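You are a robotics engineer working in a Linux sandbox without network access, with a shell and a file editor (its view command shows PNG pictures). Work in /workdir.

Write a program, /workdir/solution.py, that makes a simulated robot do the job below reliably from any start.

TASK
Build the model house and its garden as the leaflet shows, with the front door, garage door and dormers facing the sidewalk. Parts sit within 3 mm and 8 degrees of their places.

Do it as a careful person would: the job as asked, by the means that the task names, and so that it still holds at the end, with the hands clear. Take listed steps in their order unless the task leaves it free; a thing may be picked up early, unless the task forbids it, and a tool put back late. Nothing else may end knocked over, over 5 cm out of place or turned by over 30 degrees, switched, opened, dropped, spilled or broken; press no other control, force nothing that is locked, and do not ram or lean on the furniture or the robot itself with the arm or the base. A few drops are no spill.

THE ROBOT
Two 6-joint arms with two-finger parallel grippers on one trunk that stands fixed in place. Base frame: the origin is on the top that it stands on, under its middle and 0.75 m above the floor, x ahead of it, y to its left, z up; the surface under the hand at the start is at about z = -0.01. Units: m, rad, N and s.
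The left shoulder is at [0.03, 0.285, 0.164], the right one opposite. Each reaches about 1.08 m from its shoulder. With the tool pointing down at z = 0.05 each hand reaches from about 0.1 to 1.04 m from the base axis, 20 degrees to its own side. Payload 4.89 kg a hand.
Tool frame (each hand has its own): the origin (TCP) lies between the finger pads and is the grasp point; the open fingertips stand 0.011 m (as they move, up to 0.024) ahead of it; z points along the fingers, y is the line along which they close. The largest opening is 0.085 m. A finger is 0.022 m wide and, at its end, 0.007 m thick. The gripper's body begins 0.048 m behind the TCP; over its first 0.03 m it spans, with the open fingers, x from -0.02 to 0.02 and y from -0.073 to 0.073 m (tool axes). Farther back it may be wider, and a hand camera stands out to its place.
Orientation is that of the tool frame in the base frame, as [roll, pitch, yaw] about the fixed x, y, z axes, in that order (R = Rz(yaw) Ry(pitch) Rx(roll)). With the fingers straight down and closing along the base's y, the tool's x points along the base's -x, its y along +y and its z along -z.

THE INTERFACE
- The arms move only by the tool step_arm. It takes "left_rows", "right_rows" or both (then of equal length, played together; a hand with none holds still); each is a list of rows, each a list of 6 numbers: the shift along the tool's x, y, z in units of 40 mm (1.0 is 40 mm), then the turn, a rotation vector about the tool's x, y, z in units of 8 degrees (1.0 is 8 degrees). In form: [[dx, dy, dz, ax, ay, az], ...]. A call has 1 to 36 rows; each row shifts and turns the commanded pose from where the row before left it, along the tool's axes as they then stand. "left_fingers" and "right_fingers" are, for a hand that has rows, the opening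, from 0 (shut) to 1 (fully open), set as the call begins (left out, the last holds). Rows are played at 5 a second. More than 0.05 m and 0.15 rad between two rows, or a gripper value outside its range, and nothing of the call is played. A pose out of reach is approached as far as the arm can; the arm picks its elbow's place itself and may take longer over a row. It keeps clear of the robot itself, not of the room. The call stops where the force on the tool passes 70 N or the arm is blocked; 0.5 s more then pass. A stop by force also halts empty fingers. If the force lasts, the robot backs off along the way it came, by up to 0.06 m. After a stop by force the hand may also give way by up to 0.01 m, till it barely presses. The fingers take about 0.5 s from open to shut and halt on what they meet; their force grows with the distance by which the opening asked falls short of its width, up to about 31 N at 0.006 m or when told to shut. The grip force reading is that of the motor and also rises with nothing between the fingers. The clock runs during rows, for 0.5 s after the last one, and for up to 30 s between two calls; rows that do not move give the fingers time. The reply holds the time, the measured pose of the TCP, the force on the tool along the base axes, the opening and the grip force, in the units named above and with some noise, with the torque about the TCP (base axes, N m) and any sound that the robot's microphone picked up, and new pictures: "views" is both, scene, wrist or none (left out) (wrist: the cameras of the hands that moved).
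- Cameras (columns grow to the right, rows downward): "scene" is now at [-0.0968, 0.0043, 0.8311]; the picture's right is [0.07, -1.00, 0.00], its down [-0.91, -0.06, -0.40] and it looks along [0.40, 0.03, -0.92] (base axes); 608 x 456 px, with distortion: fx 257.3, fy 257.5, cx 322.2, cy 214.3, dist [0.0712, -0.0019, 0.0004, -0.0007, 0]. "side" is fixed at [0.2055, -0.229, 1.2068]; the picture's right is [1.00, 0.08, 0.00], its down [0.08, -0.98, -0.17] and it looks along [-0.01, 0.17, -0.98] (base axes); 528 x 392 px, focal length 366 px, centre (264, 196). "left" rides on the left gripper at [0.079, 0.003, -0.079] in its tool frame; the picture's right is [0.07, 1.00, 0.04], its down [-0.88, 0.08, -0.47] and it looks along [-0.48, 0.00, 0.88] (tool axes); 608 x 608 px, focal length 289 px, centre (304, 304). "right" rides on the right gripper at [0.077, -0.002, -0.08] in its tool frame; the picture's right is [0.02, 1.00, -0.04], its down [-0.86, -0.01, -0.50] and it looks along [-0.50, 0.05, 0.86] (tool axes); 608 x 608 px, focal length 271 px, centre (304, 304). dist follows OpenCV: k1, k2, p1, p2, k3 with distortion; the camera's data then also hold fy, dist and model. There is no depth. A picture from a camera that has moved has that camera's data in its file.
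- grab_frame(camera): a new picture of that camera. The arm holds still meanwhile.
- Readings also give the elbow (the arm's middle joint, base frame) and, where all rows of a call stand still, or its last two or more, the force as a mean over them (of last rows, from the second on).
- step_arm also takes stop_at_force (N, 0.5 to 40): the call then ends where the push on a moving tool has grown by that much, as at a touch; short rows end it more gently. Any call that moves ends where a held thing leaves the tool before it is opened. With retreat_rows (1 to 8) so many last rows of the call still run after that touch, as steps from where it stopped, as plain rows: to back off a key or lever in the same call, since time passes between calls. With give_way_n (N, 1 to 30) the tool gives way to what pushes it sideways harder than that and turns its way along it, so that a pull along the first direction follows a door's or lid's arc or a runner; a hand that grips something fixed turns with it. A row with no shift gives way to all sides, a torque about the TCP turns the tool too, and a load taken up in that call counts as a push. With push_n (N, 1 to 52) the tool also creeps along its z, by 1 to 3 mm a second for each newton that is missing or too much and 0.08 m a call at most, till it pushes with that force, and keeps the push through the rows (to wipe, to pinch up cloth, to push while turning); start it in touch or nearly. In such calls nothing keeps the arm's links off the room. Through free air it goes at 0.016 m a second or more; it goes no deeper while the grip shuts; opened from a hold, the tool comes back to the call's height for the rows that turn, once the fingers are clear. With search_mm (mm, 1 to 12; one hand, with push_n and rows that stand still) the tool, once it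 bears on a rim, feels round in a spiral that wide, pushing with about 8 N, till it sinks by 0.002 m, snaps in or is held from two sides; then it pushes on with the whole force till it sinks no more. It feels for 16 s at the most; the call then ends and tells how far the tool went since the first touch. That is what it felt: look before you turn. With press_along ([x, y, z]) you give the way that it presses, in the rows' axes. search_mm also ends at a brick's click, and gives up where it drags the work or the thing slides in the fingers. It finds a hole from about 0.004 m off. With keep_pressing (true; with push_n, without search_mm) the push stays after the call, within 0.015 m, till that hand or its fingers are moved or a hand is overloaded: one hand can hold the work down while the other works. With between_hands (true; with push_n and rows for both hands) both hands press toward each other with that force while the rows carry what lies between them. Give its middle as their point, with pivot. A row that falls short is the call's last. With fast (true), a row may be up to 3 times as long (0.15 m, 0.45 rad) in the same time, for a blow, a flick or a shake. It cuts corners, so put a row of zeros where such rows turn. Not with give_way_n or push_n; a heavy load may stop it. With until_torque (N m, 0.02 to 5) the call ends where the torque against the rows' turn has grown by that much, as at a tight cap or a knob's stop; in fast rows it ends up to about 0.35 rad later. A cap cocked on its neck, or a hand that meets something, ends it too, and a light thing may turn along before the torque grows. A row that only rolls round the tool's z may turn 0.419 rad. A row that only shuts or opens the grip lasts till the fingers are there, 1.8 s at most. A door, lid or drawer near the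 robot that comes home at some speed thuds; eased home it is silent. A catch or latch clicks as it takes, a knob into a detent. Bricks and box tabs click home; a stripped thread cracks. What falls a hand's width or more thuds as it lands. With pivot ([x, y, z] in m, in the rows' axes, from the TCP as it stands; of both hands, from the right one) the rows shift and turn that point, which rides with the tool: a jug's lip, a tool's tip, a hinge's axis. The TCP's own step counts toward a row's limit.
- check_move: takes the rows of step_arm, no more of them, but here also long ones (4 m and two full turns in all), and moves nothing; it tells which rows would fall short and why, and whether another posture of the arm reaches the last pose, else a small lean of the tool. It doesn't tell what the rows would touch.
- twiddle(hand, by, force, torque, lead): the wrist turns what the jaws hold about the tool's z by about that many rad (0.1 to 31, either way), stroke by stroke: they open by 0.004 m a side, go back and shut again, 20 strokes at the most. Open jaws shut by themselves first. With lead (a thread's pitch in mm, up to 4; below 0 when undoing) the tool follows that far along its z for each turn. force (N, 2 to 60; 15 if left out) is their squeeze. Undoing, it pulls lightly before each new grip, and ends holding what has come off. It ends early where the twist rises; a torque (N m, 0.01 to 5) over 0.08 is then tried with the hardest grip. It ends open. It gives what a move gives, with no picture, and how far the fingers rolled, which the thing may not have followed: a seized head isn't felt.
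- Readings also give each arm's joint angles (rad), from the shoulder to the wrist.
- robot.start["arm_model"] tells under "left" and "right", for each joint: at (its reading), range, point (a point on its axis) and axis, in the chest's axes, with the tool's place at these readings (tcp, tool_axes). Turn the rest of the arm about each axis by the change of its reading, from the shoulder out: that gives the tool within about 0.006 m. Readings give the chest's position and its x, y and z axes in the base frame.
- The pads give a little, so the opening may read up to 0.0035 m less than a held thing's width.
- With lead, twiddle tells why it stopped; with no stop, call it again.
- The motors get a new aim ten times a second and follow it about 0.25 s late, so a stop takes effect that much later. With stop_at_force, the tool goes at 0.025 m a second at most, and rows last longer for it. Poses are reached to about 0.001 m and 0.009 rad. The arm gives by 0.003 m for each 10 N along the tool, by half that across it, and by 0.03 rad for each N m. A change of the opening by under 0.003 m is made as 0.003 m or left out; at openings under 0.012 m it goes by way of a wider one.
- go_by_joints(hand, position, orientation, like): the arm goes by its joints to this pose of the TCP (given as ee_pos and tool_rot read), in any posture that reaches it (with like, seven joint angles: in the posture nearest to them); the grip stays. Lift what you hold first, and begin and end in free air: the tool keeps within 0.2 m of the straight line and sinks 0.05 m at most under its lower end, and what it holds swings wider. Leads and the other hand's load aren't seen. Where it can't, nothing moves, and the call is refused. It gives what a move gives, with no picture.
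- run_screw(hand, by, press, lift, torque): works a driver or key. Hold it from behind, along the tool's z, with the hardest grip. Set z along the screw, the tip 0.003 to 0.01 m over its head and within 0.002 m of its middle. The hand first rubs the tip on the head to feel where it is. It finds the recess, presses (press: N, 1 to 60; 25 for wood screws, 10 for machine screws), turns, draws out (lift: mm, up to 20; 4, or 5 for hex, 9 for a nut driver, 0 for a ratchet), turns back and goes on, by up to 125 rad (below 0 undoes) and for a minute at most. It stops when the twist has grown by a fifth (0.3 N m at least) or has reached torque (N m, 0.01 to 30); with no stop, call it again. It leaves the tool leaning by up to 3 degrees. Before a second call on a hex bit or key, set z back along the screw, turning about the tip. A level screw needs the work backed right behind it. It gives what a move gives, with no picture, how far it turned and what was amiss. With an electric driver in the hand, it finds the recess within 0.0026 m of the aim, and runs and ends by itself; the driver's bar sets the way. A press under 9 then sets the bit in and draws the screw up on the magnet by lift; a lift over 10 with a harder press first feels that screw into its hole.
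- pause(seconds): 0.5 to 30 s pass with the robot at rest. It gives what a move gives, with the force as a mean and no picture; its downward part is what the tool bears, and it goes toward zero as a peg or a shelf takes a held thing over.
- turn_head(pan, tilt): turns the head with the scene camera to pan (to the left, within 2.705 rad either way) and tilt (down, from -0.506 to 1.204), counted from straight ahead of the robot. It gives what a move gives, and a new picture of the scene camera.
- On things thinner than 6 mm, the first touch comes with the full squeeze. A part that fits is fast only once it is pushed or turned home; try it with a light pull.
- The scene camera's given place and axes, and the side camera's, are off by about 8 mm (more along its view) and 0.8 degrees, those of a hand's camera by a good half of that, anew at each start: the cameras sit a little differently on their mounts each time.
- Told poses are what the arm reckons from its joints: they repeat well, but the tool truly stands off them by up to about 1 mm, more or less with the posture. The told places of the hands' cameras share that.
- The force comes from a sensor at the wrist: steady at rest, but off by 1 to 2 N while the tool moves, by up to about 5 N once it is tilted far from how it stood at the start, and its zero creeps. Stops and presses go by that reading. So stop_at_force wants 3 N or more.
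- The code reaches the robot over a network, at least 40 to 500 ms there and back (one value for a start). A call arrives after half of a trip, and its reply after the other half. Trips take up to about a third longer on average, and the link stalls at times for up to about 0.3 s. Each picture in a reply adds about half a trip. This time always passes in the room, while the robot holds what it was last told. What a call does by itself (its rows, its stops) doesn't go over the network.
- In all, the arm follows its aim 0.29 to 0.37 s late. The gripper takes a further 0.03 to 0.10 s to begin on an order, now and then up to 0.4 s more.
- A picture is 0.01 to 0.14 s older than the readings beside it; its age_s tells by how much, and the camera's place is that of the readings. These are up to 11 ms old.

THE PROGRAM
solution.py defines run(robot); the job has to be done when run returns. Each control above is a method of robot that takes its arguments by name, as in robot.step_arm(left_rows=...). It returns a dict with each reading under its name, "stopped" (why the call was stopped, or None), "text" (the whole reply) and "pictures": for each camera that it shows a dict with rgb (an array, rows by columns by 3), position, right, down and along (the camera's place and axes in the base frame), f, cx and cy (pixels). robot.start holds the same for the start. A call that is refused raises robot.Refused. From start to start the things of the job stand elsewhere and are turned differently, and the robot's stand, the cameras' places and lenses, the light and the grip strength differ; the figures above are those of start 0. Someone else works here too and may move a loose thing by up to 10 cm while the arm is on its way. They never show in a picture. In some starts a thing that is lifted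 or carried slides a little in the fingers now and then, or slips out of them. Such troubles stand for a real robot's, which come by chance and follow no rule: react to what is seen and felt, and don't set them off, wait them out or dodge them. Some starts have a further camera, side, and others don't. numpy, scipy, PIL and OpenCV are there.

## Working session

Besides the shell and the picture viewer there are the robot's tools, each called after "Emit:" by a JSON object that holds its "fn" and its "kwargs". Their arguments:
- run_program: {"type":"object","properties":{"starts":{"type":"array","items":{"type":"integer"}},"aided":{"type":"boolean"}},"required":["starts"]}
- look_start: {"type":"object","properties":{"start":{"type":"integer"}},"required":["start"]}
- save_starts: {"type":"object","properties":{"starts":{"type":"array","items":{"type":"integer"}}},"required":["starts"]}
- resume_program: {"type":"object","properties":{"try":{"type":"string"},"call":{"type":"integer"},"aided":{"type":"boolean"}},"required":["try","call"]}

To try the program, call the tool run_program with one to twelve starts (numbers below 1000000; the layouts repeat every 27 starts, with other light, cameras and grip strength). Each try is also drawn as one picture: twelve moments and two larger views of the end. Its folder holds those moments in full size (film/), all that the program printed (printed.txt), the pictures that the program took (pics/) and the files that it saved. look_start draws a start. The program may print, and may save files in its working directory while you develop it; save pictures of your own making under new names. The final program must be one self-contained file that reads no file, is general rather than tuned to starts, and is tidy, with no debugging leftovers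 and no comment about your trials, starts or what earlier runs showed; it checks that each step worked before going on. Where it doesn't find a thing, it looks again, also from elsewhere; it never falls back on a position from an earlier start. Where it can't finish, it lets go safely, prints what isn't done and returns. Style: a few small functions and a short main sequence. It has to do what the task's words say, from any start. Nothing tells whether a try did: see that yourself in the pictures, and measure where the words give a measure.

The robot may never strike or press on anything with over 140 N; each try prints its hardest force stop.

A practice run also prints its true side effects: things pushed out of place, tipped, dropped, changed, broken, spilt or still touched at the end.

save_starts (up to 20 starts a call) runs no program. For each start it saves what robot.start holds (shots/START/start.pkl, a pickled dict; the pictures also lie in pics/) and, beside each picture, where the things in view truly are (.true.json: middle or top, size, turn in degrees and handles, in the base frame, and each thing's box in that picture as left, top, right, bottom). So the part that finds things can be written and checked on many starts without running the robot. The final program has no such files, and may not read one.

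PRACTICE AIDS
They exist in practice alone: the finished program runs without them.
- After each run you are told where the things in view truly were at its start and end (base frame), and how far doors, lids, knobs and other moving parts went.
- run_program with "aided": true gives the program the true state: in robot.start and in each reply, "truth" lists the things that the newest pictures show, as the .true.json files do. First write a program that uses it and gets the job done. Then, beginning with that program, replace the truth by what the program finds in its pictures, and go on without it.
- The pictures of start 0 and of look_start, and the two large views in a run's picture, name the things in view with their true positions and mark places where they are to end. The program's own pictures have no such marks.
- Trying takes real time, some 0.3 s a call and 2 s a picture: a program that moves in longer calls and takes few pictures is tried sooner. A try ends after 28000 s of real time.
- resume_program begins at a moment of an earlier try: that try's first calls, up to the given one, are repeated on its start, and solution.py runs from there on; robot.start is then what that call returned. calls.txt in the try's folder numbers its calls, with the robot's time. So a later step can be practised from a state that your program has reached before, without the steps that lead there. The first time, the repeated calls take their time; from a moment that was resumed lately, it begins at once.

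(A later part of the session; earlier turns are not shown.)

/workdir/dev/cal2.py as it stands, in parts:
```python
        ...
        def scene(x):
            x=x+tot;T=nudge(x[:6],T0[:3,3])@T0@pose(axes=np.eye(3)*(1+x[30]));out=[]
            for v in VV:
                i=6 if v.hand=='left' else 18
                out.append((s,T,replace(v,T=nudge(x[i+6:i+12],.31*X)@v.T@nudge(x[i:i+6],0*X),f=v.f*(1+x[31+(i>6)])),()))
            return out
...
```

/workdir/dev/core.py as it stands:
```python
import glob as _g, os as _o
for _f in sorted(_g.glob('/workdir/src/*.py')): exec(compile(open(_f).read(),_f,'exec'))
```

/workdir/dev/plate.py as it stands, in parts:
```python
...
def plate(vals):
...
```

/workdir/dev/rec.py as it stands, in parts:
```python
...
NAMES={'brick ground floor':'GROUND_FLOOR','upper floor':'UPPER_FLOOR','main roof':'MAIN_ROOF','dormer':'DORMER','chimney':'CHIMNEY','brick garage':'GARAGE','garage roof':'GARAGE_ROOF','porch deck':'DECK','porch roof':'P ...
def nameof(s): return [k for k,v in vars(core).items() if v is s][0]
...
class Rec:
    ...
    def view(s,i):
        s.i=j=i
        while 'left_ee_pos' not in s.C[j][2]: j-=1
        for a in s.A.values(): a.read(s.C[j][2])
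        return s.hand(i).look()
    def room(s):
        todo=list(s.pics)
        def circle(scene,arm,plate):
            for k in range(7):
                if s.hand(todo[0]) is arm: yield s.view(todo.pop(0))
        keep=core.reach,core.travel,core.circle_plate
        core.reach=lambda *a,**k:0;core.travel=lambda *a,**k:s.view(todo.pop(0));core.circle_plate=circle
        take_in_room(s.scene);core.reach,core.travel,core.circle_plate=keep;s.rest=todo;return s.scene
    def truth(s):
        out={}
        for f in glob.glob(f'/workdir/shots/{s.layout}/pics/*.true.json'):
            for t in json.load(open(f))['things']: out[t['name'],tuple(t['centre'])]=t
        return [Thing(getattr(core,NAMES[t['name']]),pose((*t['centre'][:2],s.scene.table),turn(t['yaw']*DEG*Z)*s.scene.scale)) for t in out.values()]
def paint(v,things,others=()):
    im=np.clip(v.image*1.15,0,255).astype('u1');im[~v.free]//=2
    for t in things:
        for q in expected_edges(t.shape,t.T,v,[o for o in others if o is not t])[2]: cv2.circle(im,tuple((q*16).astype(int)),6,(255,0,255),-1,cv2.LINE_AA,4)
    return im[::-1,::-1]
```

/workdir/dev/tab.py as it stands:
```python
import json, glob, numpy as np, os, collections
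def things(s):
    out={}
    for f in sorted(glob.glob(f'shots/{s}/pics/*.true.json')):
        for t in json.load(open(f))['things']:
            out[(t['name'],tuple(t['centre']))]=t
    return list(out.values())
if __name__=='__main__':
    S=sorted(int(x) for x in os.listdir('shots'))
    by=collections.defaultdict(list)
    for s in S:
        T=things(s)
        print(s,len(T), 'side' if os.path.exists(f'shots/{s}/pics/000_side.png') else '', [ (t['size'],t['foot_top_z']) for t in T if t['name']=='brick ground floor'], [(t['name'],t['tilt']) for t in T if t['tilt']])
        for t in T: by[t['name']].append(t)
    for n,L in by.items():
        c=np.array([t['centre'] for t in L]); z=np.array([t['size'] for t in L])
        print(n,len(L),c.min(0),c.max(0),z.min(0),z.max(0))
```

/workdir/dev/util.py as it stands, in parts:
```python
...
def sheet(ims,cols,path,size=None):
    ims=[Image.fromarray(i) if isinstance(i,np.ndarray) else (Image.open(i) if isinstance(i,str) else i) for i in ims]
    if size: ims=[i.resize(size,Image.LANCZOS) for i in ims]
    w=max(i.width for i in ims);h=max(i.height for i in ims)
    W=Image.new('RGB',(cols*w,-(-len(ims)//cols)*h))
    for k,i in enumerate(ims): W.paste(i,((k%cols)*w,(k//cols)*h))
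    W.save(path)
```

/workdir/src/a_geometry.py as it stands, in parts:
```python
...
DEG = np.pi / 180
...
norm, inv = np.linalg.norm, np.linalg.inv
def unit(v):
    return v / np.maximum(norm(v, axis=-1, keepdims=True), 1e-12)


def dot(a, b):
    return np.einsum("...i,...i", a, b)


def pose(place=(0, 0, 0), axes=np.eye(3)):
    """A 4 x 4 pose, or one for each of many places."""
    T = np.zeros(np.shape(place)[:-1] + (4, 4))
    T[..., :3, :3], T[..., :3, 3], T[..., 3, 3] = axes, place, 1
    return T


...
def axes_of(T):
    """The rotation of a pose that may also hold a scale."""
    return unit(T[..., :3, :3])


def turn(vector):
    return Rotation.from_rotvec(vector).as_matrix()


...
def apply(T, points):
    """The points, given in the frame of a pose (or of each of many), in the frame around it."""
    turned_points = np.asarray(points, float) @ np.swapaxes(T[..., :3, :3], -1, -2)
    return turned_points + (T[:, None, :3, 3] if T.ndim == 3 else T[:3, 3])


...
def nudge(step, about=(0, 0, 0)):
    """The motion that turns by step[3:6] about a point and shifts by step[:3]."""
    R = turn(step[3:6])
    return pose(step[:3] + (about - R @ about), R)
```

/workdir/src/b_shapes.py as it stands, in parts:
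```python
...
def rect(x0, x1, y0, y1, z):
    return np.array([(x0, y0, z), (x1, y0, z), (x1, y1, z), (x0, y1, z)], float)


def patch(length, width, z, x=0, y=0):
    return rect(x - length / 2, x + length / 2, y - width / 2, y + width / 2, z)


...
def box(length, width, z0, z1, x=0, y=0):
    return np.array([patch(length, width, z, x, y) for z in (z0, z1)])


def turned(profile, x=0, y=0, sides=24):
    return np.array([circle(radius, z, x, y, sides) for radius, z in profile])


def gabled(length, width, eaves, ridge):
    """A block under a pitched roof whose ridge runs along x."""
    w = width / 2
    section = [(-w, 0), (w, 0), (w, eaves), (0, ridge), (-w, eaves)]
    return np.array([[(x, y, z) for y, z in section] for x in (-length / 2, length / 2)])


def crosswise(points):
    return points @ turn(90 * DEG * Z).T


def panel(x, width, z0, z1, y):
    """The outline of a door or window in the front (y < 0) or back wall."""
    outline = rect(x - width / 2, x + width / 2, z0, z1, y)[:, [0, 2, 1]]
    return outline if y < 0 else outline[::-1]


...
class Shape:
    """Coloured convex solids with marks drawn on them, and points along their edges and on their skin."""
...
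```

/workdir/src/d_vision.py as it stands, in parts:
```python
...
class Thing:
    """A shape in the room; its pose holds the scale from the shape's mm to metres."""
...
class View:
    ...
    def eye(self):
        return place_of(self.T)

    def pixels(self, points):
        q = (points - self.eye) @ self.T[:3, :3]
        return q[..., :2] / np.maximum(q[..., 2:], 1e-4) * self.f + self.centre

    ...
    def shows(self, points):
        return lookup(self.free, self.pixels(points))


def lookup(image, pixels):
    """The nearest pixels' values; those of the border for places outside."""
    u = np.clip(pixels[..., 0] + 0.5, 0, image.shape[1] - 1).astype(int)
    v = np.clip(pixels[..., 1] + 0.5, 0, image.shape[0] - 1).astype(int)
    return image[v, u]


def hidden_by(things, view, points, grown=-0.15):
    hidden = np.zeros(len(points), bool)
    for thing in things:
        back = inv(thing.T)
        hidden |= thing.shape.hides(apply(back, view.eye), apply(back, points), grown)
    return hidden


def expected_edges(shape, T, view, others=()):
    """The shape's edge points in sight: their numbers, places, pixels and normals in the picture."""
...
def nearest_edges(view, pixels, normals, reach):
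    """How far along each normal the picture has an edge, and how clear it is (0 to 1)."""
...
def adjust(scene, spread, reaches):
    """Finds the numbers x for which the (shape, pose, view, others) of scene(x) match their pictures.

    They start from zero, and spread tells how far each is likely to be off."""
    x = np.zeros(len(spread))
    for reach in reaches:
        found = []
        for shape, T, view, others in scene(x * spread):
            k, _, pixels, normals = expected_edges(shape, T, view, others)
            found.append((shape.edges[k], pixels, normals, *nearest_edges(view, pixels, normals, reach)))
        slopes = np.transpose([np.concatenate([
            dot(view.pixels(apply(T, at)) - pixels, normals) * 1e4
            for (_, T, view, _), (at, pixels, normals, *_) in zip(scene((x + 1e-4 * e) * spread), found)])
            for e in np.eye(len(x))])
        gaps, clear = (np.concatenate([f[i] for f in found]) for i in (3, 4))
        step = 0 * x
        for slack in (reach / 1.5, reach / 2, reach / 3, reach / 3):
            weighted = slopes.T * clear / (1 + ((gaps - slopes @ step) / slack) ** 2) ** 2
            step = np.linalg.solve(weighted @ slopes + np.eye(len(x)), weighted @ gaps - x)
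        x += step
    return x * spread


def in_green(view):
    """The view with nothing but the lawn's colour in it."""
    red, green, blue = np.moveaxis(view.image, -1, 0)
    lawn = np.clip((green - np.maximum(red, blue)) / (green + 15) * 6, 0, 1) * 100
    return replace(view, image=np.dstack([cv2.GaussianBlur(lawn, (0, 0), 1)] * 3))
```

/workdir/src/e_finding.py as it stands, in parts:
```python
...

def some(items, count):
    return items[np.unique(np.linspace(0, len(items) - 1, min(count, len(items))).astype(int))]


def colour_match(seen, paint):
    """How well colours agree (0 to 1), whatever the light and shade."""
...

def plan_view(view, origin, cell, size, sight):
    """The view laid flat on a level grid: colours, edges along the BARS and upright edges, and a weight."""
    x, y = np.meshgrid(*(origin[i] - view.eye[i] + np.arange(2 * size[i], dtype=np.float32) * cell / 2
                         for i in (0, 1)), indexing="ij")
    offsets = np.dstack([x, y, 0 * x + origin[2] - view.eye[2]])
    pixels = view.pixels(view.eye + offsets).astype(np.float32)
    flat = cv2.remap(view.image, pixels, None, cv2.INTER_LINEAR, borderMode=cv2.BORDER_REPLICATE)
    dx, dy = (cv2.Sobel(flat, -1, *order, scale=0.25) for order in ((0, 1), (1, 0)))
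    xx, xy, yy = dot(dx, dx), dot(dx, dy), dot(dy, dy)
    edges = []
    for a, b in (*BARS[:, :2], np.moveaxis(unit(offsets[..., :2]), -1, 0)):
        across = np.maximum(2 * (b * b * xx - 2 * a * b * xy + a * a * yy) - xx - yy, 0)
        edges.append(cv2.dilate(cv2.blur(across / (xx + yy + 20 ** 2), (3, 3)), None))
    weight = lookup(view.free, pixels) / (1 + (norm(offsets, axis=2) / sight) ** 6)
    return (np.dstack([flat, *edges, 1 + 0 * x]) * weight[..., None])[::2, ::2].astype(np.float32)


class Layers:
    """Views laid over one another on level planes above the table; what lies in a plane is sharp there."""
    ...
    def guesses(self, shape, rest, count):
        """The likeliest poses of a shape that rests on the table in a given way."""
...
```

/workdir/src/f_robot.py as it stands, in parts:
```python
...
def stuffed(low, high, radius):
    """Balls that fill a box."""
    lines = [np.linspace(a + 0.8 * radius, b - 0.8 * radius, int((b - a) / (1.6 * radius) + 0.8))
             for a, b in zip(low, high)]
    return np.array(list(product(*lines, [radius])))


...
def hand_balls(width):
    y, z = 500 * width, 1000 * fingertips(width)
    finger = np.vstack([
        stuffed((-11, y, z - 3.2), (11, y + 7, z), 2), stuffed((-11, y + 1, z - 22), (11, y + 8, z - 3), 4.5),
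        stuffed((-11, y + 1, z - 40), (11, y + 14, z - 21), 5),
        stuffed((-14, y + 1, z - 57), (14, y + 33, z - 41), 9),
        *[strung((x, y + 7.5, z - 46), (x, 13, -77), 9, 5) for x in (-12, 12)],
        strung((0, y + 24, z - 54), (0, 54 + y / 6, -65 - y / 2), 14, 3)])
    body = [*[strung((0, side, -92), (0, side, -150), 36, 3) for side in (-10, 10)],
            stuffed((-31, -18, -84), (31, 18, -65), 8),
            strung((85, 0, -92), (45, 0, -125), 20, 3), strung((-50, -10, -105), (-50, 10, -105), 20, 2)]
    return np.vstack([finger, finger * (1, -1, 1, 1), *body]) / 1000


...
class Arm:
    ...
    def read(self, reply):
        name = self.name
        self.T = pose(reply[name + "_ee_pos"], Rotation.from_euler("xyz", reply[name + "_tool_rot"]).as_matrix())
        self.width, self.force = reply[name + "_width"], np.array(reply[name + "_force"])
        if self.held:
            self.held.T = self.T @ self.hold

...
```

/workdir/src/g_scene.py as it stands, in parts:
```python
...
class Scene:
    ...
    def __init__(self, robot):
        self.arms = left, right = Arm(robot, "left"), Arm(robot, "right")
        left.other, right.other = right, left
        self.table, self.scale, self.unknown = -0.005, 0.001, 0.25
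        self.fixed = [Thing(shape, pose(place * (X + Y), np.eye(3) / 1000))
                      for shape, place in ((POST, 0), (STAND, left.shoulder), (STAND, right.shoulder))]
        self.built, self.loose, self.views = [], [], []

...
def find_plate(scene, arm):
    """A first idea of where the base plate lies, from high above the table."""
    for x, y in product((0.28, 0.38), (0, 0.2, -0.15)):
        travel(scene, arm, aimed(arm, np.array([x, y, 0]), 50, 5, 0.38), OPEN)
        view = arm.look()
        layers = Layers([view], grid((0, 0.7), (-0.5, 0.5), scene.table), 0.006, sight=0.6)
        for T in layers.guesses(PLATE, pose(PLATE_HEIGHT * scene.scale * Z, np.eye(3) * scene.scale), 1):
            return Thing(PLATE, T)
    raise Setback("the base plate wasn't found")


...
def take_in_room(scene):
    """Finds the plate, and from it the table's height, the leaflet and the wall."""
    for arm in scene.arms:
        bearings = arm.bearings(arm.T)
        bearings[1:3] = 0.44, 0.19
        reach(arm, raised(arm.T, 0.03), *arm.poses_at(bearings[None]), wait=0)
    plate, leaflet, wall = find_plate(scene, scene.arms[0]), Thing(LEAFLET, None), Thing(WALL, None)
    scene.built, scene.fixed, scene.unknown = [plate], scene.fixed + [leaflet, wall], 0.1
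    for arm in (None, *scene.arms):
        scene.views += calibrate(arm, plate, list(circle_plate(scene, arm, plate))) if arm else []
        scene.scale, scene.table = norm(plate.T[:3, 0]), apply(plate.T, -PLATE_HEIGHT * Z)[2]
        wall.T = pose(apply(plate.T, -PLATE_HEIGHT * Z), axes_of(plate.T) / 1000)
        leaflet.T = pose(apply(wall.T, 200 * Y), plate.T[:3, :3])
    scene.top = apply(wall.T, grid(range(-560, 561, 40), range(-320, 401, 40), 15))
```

View /workdir/view/a.png

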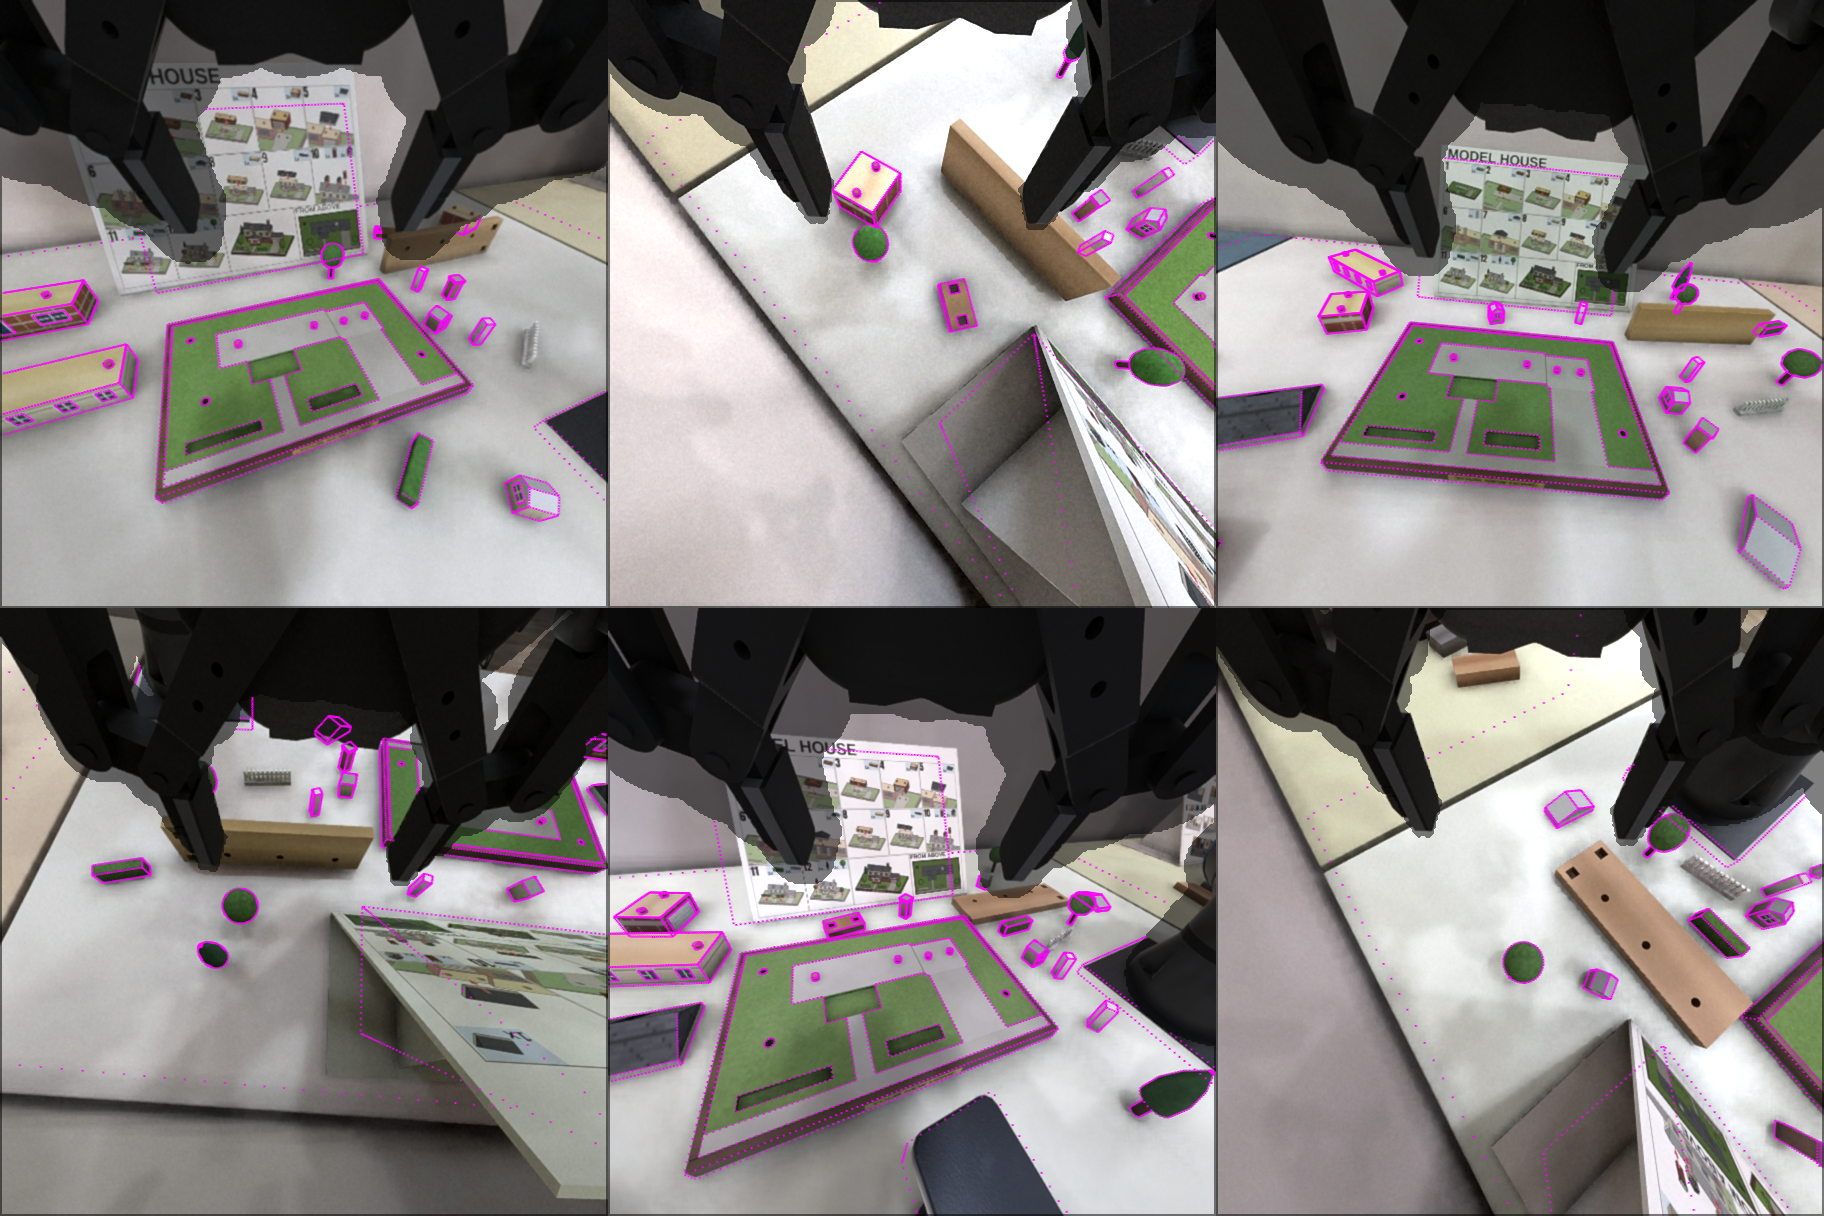

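```bash
cd /workdir/dev && cat > q.py <<'E'
from rec import *
from scipy.optimize import minimize
ims=[]
u,w=np.meshgrid(np.arange(-280,280,1.),np.arange(380,-20,-1.))
for run in('008_start1','008_start5','008_start8','008_start26'):
    r=Rec(run);sc=r.room();V=sc.views+[r.view(i) for i in r.rest];W=sc.fixed[-1].T
    def P(x,u,w): return apply(W@nudge(np.r_[0,200+x[0],0,0,0,x[1]*DEG/3]),np.stack([u,w*np.sin((35+x[2]/3)*DEG),w*np.cos((35+x[2]/3)*DEG)],-1))
    us,ws=u[170:350:3,130:430:3],w[170:350:3,130:430:3]
    n=axes_of(W)@[0,-np.cos(35*DEG),np.sin(35*DEG)]
    V=sorted(V,key=lambda v:-v.shows(P([0,0,0],us,ws)).mean()*dot(unit(v.eye-P([0,0,0],0,130)),n))[:7]
    x=np.zeros(3)
    for bl in(6,3,1):
        G=[cv2.GaussianBlur(v.image.mean(2),(0,0),bl) for v in V];G=[g/cv2.GaussianBlur(g,(0,0),bl*3+5) for g in G]
        def f(x):
            p=P(x,us,ws);A=np.array([cv2.remap(g,v.pixels(p).astype('f4'),None,1) for g,v in zip(G,V)]);M=np.array([v.shows(p) for v in V])
            m=(A*M).sum(0)/(M.sum(0)+1e-6);return (abs(A-m)*M).sum()/M.sum()
        if bl==6: x=min((np.array([d,0,0.]) for d in range(-40,41,4)),key=f)
        x=minimize(f,x,method='Nelder-Mead',options=dict(initial_simplex=x+np.r_[np.zeros((1,3)),np.eye(3)*4],xatol=.1,fatol=1e-5)).x
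    print(run,'foot',200+x[0],'yaw',x[1]/3,'lean',35+x[2]/3,sc.scale)
    p=P(x,u,w);A=np.array([cv2.remap(v.image,v.pixels(p).astype('f4'),None,1) for v in V]);M=np.array([v.shows(p) for v in V])[...,None]
    im=np.clip((A*M).sum(0)/(M.sum(0)+1e-6)*1.2,0,255).astype('u1');im[30::50,::5]=(255,0,0);im[::5,30::50]=(255,0,0);ims.append(cv2.resize(im,None,fx=1.5,fy=1.5))
sheet(ims,2,'../view/a.png')
E
python3 q.py; cd ..; python3 - <<'E'
import sys;sys.path.insert(0,'dev')
from tab import *
print([round(np.ptp([t['foot_top_z'][0] for t in things(s)]),3) for s in range(27)])
E
```

```text
008_start1 foot 194.43465840999428 yaw -0.9305951665971722 lean 29.48119634742208 0.0009849517899803031
008_start5 foot 195.53711211550157 yaw -0.5643249415212873 lean 30.229369804096482 0.0009974609672572963
008_start8 foot 202.73397224179323 yaw 1.8981156256132803 lean 30.23226090226187 0.0010182198352479102
008_start26 foot 190.5159506931267 yaw 0.7445606851519969 lean 29.957159793169158 0.0010735234933196029
[np.float64(0.0), np.float64(0.0), np.float64(0.0), np.float64(0.0), np.float64(0.0), np.float64(0.0), np.float64(0.0), np.float64(0.0), np.float64(0.0), np.float64(0.0), np.float64(0.0), np.float64(0.0), np.float64(0.0), np.float64(0.0), np.float64(0.0), np.float64(0.0), np.float64(0.0), np.float64(0.0), np.float64(0.0), np.float64(0.0), np.float64(0.0), np.float64(0.0), np.float64(0.0), np.float64(0.0), np.float64(0.0), np.float64(0.0), np.float64(0.0)]
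```

View /workdir/view/a.png

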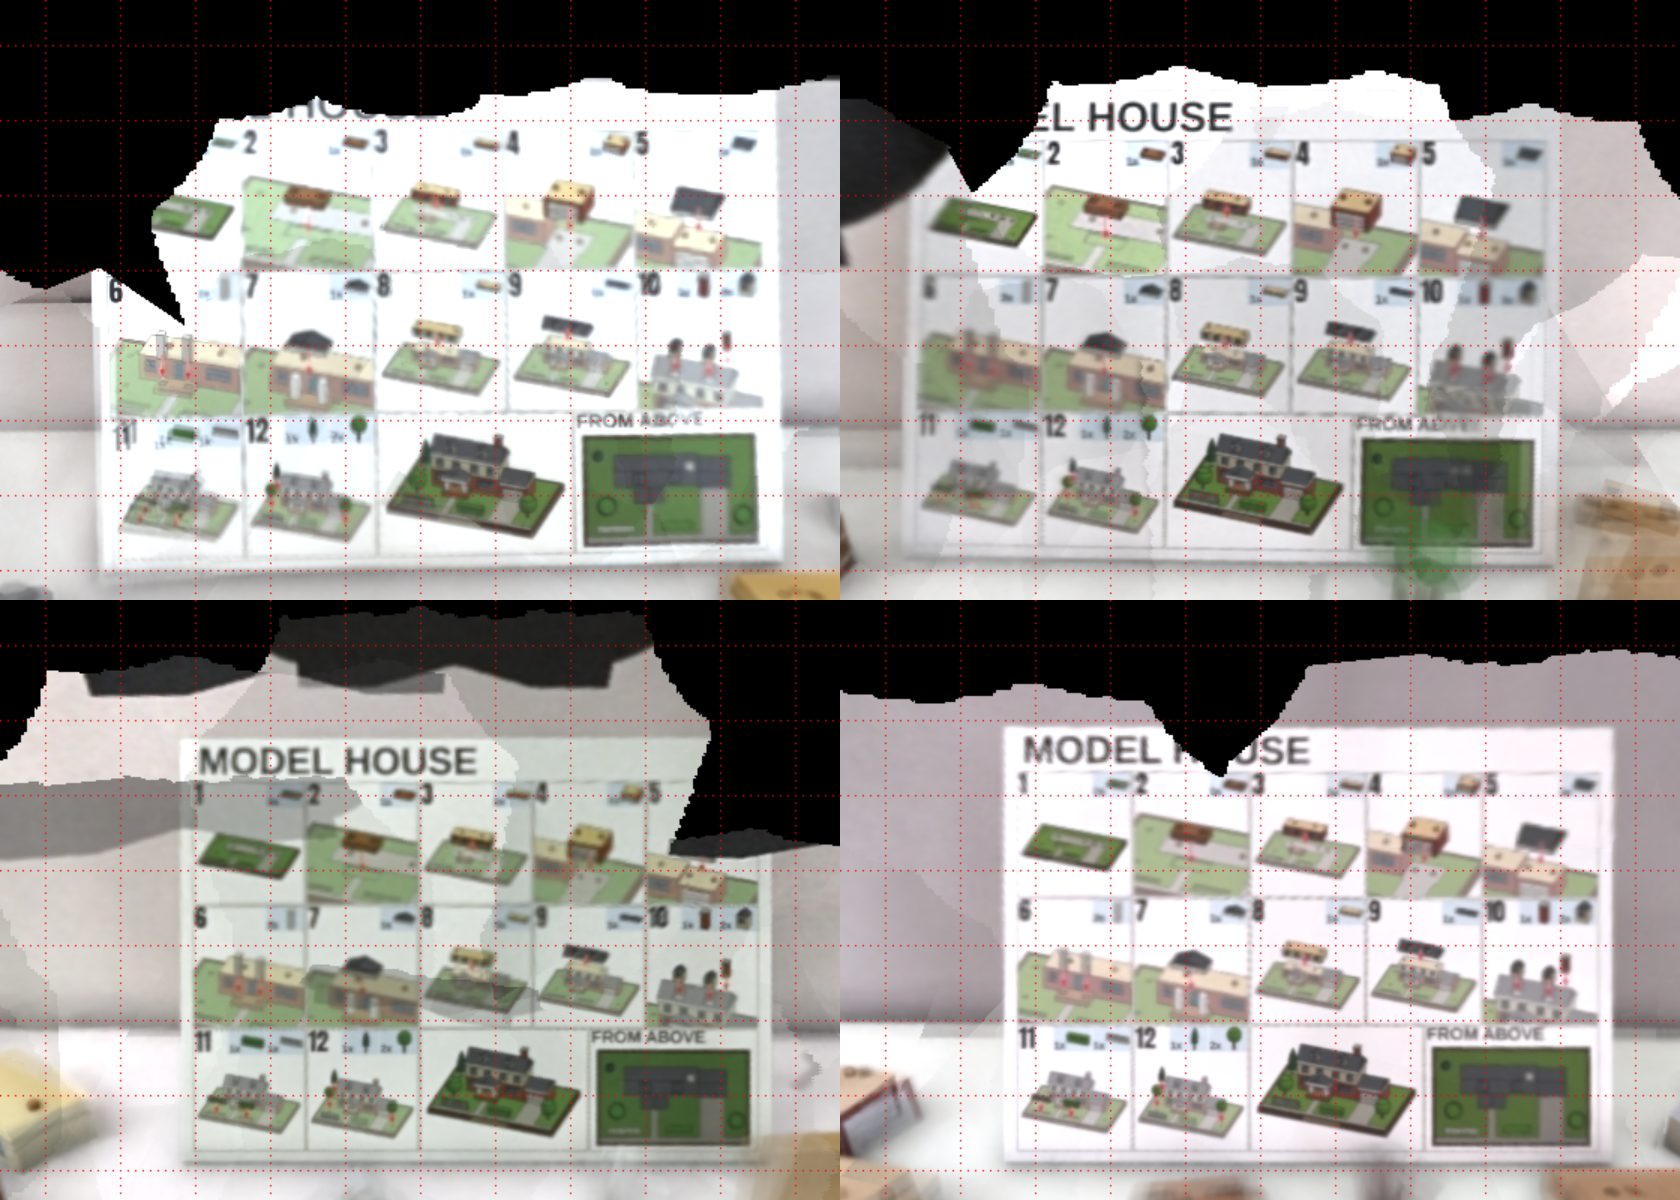

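```bash
cd /workdir && cat > src/c_kit.py <<'E'


# ------------------------------------------------------------------- the kit
# A part's x runs to the right and its y away from the sidewalk; z = 0 is its underside.
# Colours are shares of the table's colour.

WHITE, GREY, SLATE = (1.1, 1.1, 1.1), (0.85, 0.87, 0.9), (0.33, 0.34, 0.36)
BRICK, CLAY, BROWN = (0.72, 0.5, 0.43), (0.76, 0.62, 0.55), (0.68, 0.52, 0.4)
CREAM, WOOD, BARK = (1.05, 0.96, 0.77), (0.95, 0.77, 0.55), (0.32, 0.25, 0.21)
GRASS, LEAF, FIR, PANE = (0.45, 0.62, 0.33), (0.36, 0.52, 0.28), (0.26, 0.38, 0.3), (0.6, 0.62, 0.63)
PLATE_HEIGHT, TABLE_SHADE, ROUND = 18, 180, 24


def pegs(apart, z, x=0, y=0):
    return [(turned([(3.9, z), (3.9, z + 5.7)], x + side * apart / 2, y, 12), BROWN) for side in (-1, 1)]


def storey(length, height, pegs_apart, colour, panels, ways=1):
    return Shape([(box(length, 54, 0, height), colour), *pegs(pegs_apart, height)],
                 [(patch(length - 0.1, 53.9, height), CREAM), *panels], ways=ways)


def tree(crown, colour):
    trunk = turned([(3.9, 0), (3.9, crown[0][1])], sides=12)
    return Shape([(turned(crown), colour), (trunk, BARK)], ways=ROUND)


def roof_pocket(length, width, x, y):
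    outline = patch(length, width, 36, x, y)
    return outline - np.outer(abs(outline[:, 1]), Z) * 27.5 / 29.5


def leaning(*outline):
    return np.array(outline) @ [X, turn(-30 * DEG * X) @ Z]


LAWNS = [[(-155, -83), (-48, -83), (-48, -23.8), (-68.4, -23.8), (-68.4, 8), (-100, 8), (-100, 62),
          (50, 62), (50, 57), (111.5, 57), (111.5, 3), (107.5, 3), (107.5, -83), (155, -83), (155, 95),
          (-155, 95)],
         [(-32, -83), (55.5, -83), (55.5, 3), (51.5, 3), (51.5, 8), (-11.6, 8), (-11.6, -23.8), (-32, -23.8)]]
LAWN_MARKS = [(np.array(lawn) @ [X, Y], GRASS) for lawn in LAWNS]
LAWN = Shape([(box(310, 178, -0.1, 0, 0, 6), GRASS)], LAWN_MARKS, step=6)
PLATE = Shape([(box(322, 202, -PLATE_HEIGHT, 0), BARK), *pegs(100, 0, -25, 35), *pegs(32, 0, 81.5, 30)],
              [(rect(-155, 155, -95, 95, 0), GREY), *LAWN_MARKS,
               (patch(56.8, 14.8, 0, 12, -66), GRASS), (patch(70.8, 10.8, 0, -102, -70), GRASS),
               *[(circle(4.2, 0, x, y), FIR) for x, y in ((-132, 62), (-118, -28), (133, -48))]], step=4)

DECK = Shape([(box(56, 30, 0, 13), BROWN)], [(patch(11.6, 11.6, 13, x), BARK) for x in (-19, 19)], ways=2)
GROUND_FLOOR = storey(150, 40, 76, BRICK, [
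    *[(panel(x, 16, 14, 31.5, 27), PANE) for x in (-45, 0, 45)], (panel(-58, 16, 14, 31.5, -27), PANE),
    (panel(-15, 16, 9, 35, -27), PANE), (panel(43.5, 36, 14, 31.5, -27), PANE)])
UPPER_FLOOR = storey(150, 32, 124, CREAM, [
    (panel(x, 14, 9, 25, y), PANE) for x in (-56, -20, 20, 56) for y in (-27, 27)], ways=2)
GARAGE = storey(60, 34, 40, BRICK, [(panel(0, 47, 0.1, 27, -27), WHITE)])
GARAGE_ROOF = Shape([(gabled(60, 58, 8, 26), GREY)], ways=2)
PORCH_ROOF = Shape([(crosswise(gabled(30, 56, 8, 20)), GREY)], ways=2)
MAIN_ROOF = Shape([(gabled(156, 59, 8.5, 36), SLATE)], [
    *[(roof_pocket(22.8, 20.4, x, -14), SLATE) for x in (-34, 34)], (roof_pocket(14.8, 14.8, 62, 6), SLATE)])
COLUMN = Shape([(box(10.6, 10.6, 0, 39.8), WHITE)], step=2, ways=4)
CHIMNEY = Shape([(box(13.6, 13.6, 0, 34.3), CLAY), (box(16, 16, 34.3, 37), GREY)], step=2, ways=4)
DORMER = Shape([(crosswise(gabled(20, 22, 24, 32)), GREY)],
               [(panel(0, 14, 10.7, 21, y), PANE) for y in (-10, 10)], step=2, ways=2)
HEDGE = Shape([(box(55, 13.6, 0, 20.4), LEAF)], ways=2)
FENCE = Shape([(box(70, 10, 0, 6.5), WHITE), *[(box(4, 3, 6.5, 23, 8 * k), WHITE) for k in range(-4, 5)]], ways=2)
ROUND_TREE = tree([(7.7, 26), (15.1, 32), (18, 40), (18, 50), (14.1, 59), (5, 64)], LEAF)
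CYPRESS = tree([(5.1, 22), (11, 28), (11, 47.5), (7.3, 69), (1, 86)], FIR)
RACK = Shape([(box(224, 64, 0, 18), WOOD)], step=4, ways=2)

# Things to keep clear of, in true mm: the robot's post and stands, the room around the table, the leaflet.
POST = Shape([(turned([(56, -15), (56, 50)]), SLATE), (box(105, 56, 50, 105, 20), SLATE),
              (np.array([patch(44, 44, 100, -10), patch(44, 44, 850, -150)]), SLATE)], step=5)
STAND = Shape([(box(200, 200, -15, 4), SLATE), (turned([(78, 4), (78, 100)]), SLATE)], step=5)
ROOM = Shape([(box(1600, 10, 0, 700, 0, 425), WHITE),
              *[(box(10, 480, 0, 300, x, 190), WHITE) for x in (-700, 700)]], step=20)
LEAFLET = Shape([(np.array([rect(-210, 210, 0, 165, 0), rect(-210, 210, 152.5, 160, 264.14)]), WHITE)], [
    (leaning((84.3, 16.6), (195, 16.6), (195, 85), (84.3, 85)), LEAF),
    (leaning((-36, 44), (52, 23), (74, 58), (40, 78), (-3, 84)), LEAF),
    (leaning((-198, 218), (-137, 206), (-125, 225), (-180, 235)), LEAF)], step=6)
E
python3 - <<'E'
s=open('/workdir/src/f_robot.py').read()
s=s.replace("stuffed((-31, -18, -84), (31, 18, -65), 8)","stuffed((-32, -18, -72), (32, 18, -51), 8)")
open('/workdir/src/f_robot.py','w').write(s)
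s=open('/workdir/src/g_scene.py').read()
s=s.replace('WALL','ROOM').replace("-0.005, 0.001, 0.25","-0.005, 0.001, 0.29").replace("50, 5, 0.38","50, 5, 0.42")
s=s.replace('''        leaflet.T = pose(apply(wall.T, 200 * Y), plate.T[:3, :3])
''','''        leaflet.T = wall.T @ pose(175 * Y, np.eye(3) * 1.25)
    leaflet.T = find_leaflet(scene.views, wall.T).T
''')
open('/workdir/src/g_scene.py','w').write(s)
s=open('/workdir/src/d_vision.py').read()
s=s.replace('''    for thing in things:
        back = inv(thing.T)
''','''    for thing in things:
        back = inv(thing.T)
''')
s=s.replace('''def in_green(view):''','''def fitted(thing, views, spread, reaches=(4, 3, 2), others=()):
    """The thing moved to match the views; spread is for its shift, its turn and its size."""
    def moved(x):
        return nudge(x, thing.middle) @ thing.T @ pose(axes=np.eye(3) * (1 + sum(x[6:])))

    found = adjust(lambda x: [(thing.shape, moved(x), view, others) for view in views], np.array(spread), reaches)
    return Thing(thing.shape, moved(found))


def colour_match(seen, paint):
    """How well colours agree (0 to 1), allowing for light and shade."""
    ratio = np.log((seen / TABLE_SHADE + 0.1) / (np.asarray(paint, np.float32) + 0.1))
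    light = ratio @ np.full(3, 1 / 3, np.float32)
    tint = dot(ratio, ratio) - 3 * light ** 2
    return 1 / (1 + (light / 0.35) ** 2 + tint / 0.12 ** 2)


def colours_seen(thing, view, others=(), count=200):
    shape, eye = thing.shape, apply(inv(thing.T), view.eye)
    k = some(np.flatnonzero(dot(shape.outward, unit(eye - shape.skin)) > 0.25), count)
    k = k[view.shows(apply(thing.T, shape.skin[k]))]
    k = k[~hidden_by([thing, *others], view, apply(thing.T, shape.skin[k]))]
    light = 0.65 + 0.35 * np.maximum(shape.outward[k] @ axes_of(thing.T)[2], 0)
    return colour_match(lookup(view.image, view.pixels(apply(thing.T, shape.skin[k]))), shape.colours[k] * light[:, None])


def edges_seen(thing, view, others=()):
    gaps, clear = nearest_edges(view, *expected_edges(thing.shape, thing.T, view, others)[2:], 2)
    return clear / (1 + (gaps / (0.6 + 0.0004 * view.f / norm(view.eye - thing.middle))) ** 4)


def likeness(thing, views, others=()):
    """How well the thing's edges and colours show in the views (0 to 1)."""
    shares = [np.concatenate([[0] * 4, *(seen(thing, view, others) for view in views)]).mean()
              for seen in (edges_seen, colours_seen)]
    return shares


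def in_green(view):''')
s=s.replace('''def lookup(''','''def some(items, count):
    return items[np.unique(np.linspace(0, len(items) - 1, min(count, len(items))).astype(int))]


def lookup(''')
s=s.replace('''            for e in np.eye(len(x))])''','''            for e in np.eye(len(x))])''')
open('/workdir/src/d_vision.py','w').write(s)
s=open('/workdir/src/e_finding.py').read()
s=s[:s.index('def some(')]+s[s.index('def plan_view'):]
s+='''

ON_TABLE = (0.004, 0.004, 0, 0, 0, 0.15)


def best_views(views, point, count, others=()):
    views = [view for view in views if view.shows(point) and not hidden_by(others, view, point[None])[0]]
    return sorted(views, key=lambda view: norm(view.eye - point))[:count]


def find_leaflet(views, table):
    """Searches the strip behind the plate for the leaflet, whose size is its own."""
    views = best_views(views, apply(table, (70, 240, 70)), 6)
    tries = [Thing(LEAFLET, table @ pose((x, y, 0), np.eye(3) * size))
             for x in range(-80, 81, 8) for y in (180, 200, 220) for size in (0.92, 0.97, 1.02, 1.07)]
    leaflet = max(tries, key=lambda thing: np.concatenate([colours_seen(thing, view, count=500) for view in views]).mean())
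    return fitted(leaflet, views, (0.01, 0.01, 0.002, 0, 0, 0.05, 0.04), (14, 10, 7, 5, 3, 2))
'''
open('/workdir/src/e_finding.py','w').write(s)
E
cd dev; cat > q.py <<'E'
from rec import *
ims=[]
KINDS=[getattr(core,n) for n in NAMES.values()]
for run in('008_start5','008_start8','008_start1','008_start26'):
    r=Rec(run);t=time.time();sc=r.room();print('room',time.time()-t);V=sc.views+[r.view(i) for i in r.rest];TT=r.truth()
    t=time.time();L=Layers(V,sc.top-.015*Z,.0025);print('layers',time.time()-t)
    found=[]
    for s,rest in [(s,np.eye(4)) for s in KINDS+[RACK]]+[(RACK,pose(32*Z,turn(90*DEG*X)))]:
        t=time.time();G=L.guesses(s,pose(axes=np.eye(3)*sc.scale)@rest,8);t1=time.time();out=[]
        for T in G:
            th=Thing(s,T);W=best_views(V,th.middle,5,sc.things())
            if not W: out.append('-');continue
            th=fitted(th,W,ON_TABLE);e,c=likeness(th,W,sc.things())
            n=min(TT,key=lambda t:norm((t.middle-th.middle)[:2]));d=norm((n.middle-th.middle)[:2])
            ok=n.shape is s and d<.003
            out.append('%s%02d/%02d'%('*' if ok else '',e*100,c*100))
            if e*c>.4: found.append(th)
        if run in('008_start5','008_start8'): print(nameof(s).ljust(13),'%.1f %.1f'%(t1-t,time.time()-t1),*out)
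    ims+=[paint(V[2],sc.things()+found,sc.fixed)]
    if run=='008_start5': lay=np.clip(np.r_[L.layers[2][::-1,::-1,:3],L.layers[7][::-1,::-1,3:9].max(2)[...,None].repeat(3,2)*300],0,255).astype('u1')
sheet(ims+[lay],3,'../view/a.png')
E
python3 q.py
```

```text
room 2.0130598545074463
layers 5.4523186683654785
GROUND_FLOOR  0.4 0.1 *80/71 32/64
UPPER_FLOOR   0.2 0.1 *81/76 36/62
MAIN_ROOF     0.4 0.0 *82/65
DORMER        0.1 0.1 *77/53 *63/57 - 36/55 - 33/41 - -
CHIMNEY       0.0 0.1 *73/68 34/50 - - 27/42 - 30/36 -
GARAGE        0.3 0.3 *86/54 47/57 38/60 36/59 43/67 31/60 31/58 32/63
GARAGE_ROOF   0.1 0.1 *71/83 - - - - - - 20/63
DECK          0.1 0.0 *85/70
PORCH_ROOF    0.1 0.1 *71/79 32/91 38/82 38/85 29/65 - - -
COLUMN        0.0 0.1 - *60/75 *68/80 - - 42/68 - 35/60
ROUND_TREE    0.0 0.0 *89/51 *86/63
CYPRESS       0.0 0.1 22/41 - - - 18/13 - - 37/11
HEDGE         0.1 0.1 *81/57 - - - - - - -
FENCE         0.1 0.3 61/70 30/70 24/67 27/58 28/63 25/55 - 19/50
RACK          0.2 0.1 - - 26/26 24/34 - 26/27 - -
RACK          0.2 0.1 39/68 38/12 - - 34/12 37/11 - -
room 2.1054399013519287
layers 7.920226097106934
GROUND_FLOOR  0.5 0.1 *79/65 33/67
UPPER_FLOOR   0.2 0.1 *74/77 35/57 33/51
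MAIN_ROOF     0.5 0.0 *79/72
DORMER        0.1 0.2 *71/66 *68/72 - 21/54 24/87 24/69 29/64 19/49
CHIMNEY       0.1 0.2 *76/71 35/56 31/51 28/47 28/35 - - -
GARAGE        0.3 0.3 *78/69 47/71 43/60 29/56 29/56 24/60 26/60 32/63
GARAGE_ROOF   0.2 0.2 *69/85 20/79 21/69 27/61 16/42 17/73 26/63 27/58
DECK          0.1 0.0 *86/58
PORCH_ROOF    0.1 0.2 *61/80 32/88 33/84 21/67 25/78 31/79 19/38 20/50
COLUMN        0.1 0.1 *65/84 *58/84 - - - - - 28/57
ROUND_TREE    0.0 0.0 *93/73 *89/66
CYPRESS       0.0 0.1 *84/66 - - - - - 28/18 -
HEDGE         0.1 0.1 *87/66 - - - - - - -
FENCE         0.1 0.3 22/59 20/68 17/62 21/33 20/44 20/42 21/66 25/70
RACK          0.2 0.1 26/30 28/08 - - 22/32 20/24 - 20/13
RACK          0.2 0.0 34/61
room 1.9877197742462158
layers 5.3555803298950195
room 2.1289939880371094
layers 3.4174201488494873
```

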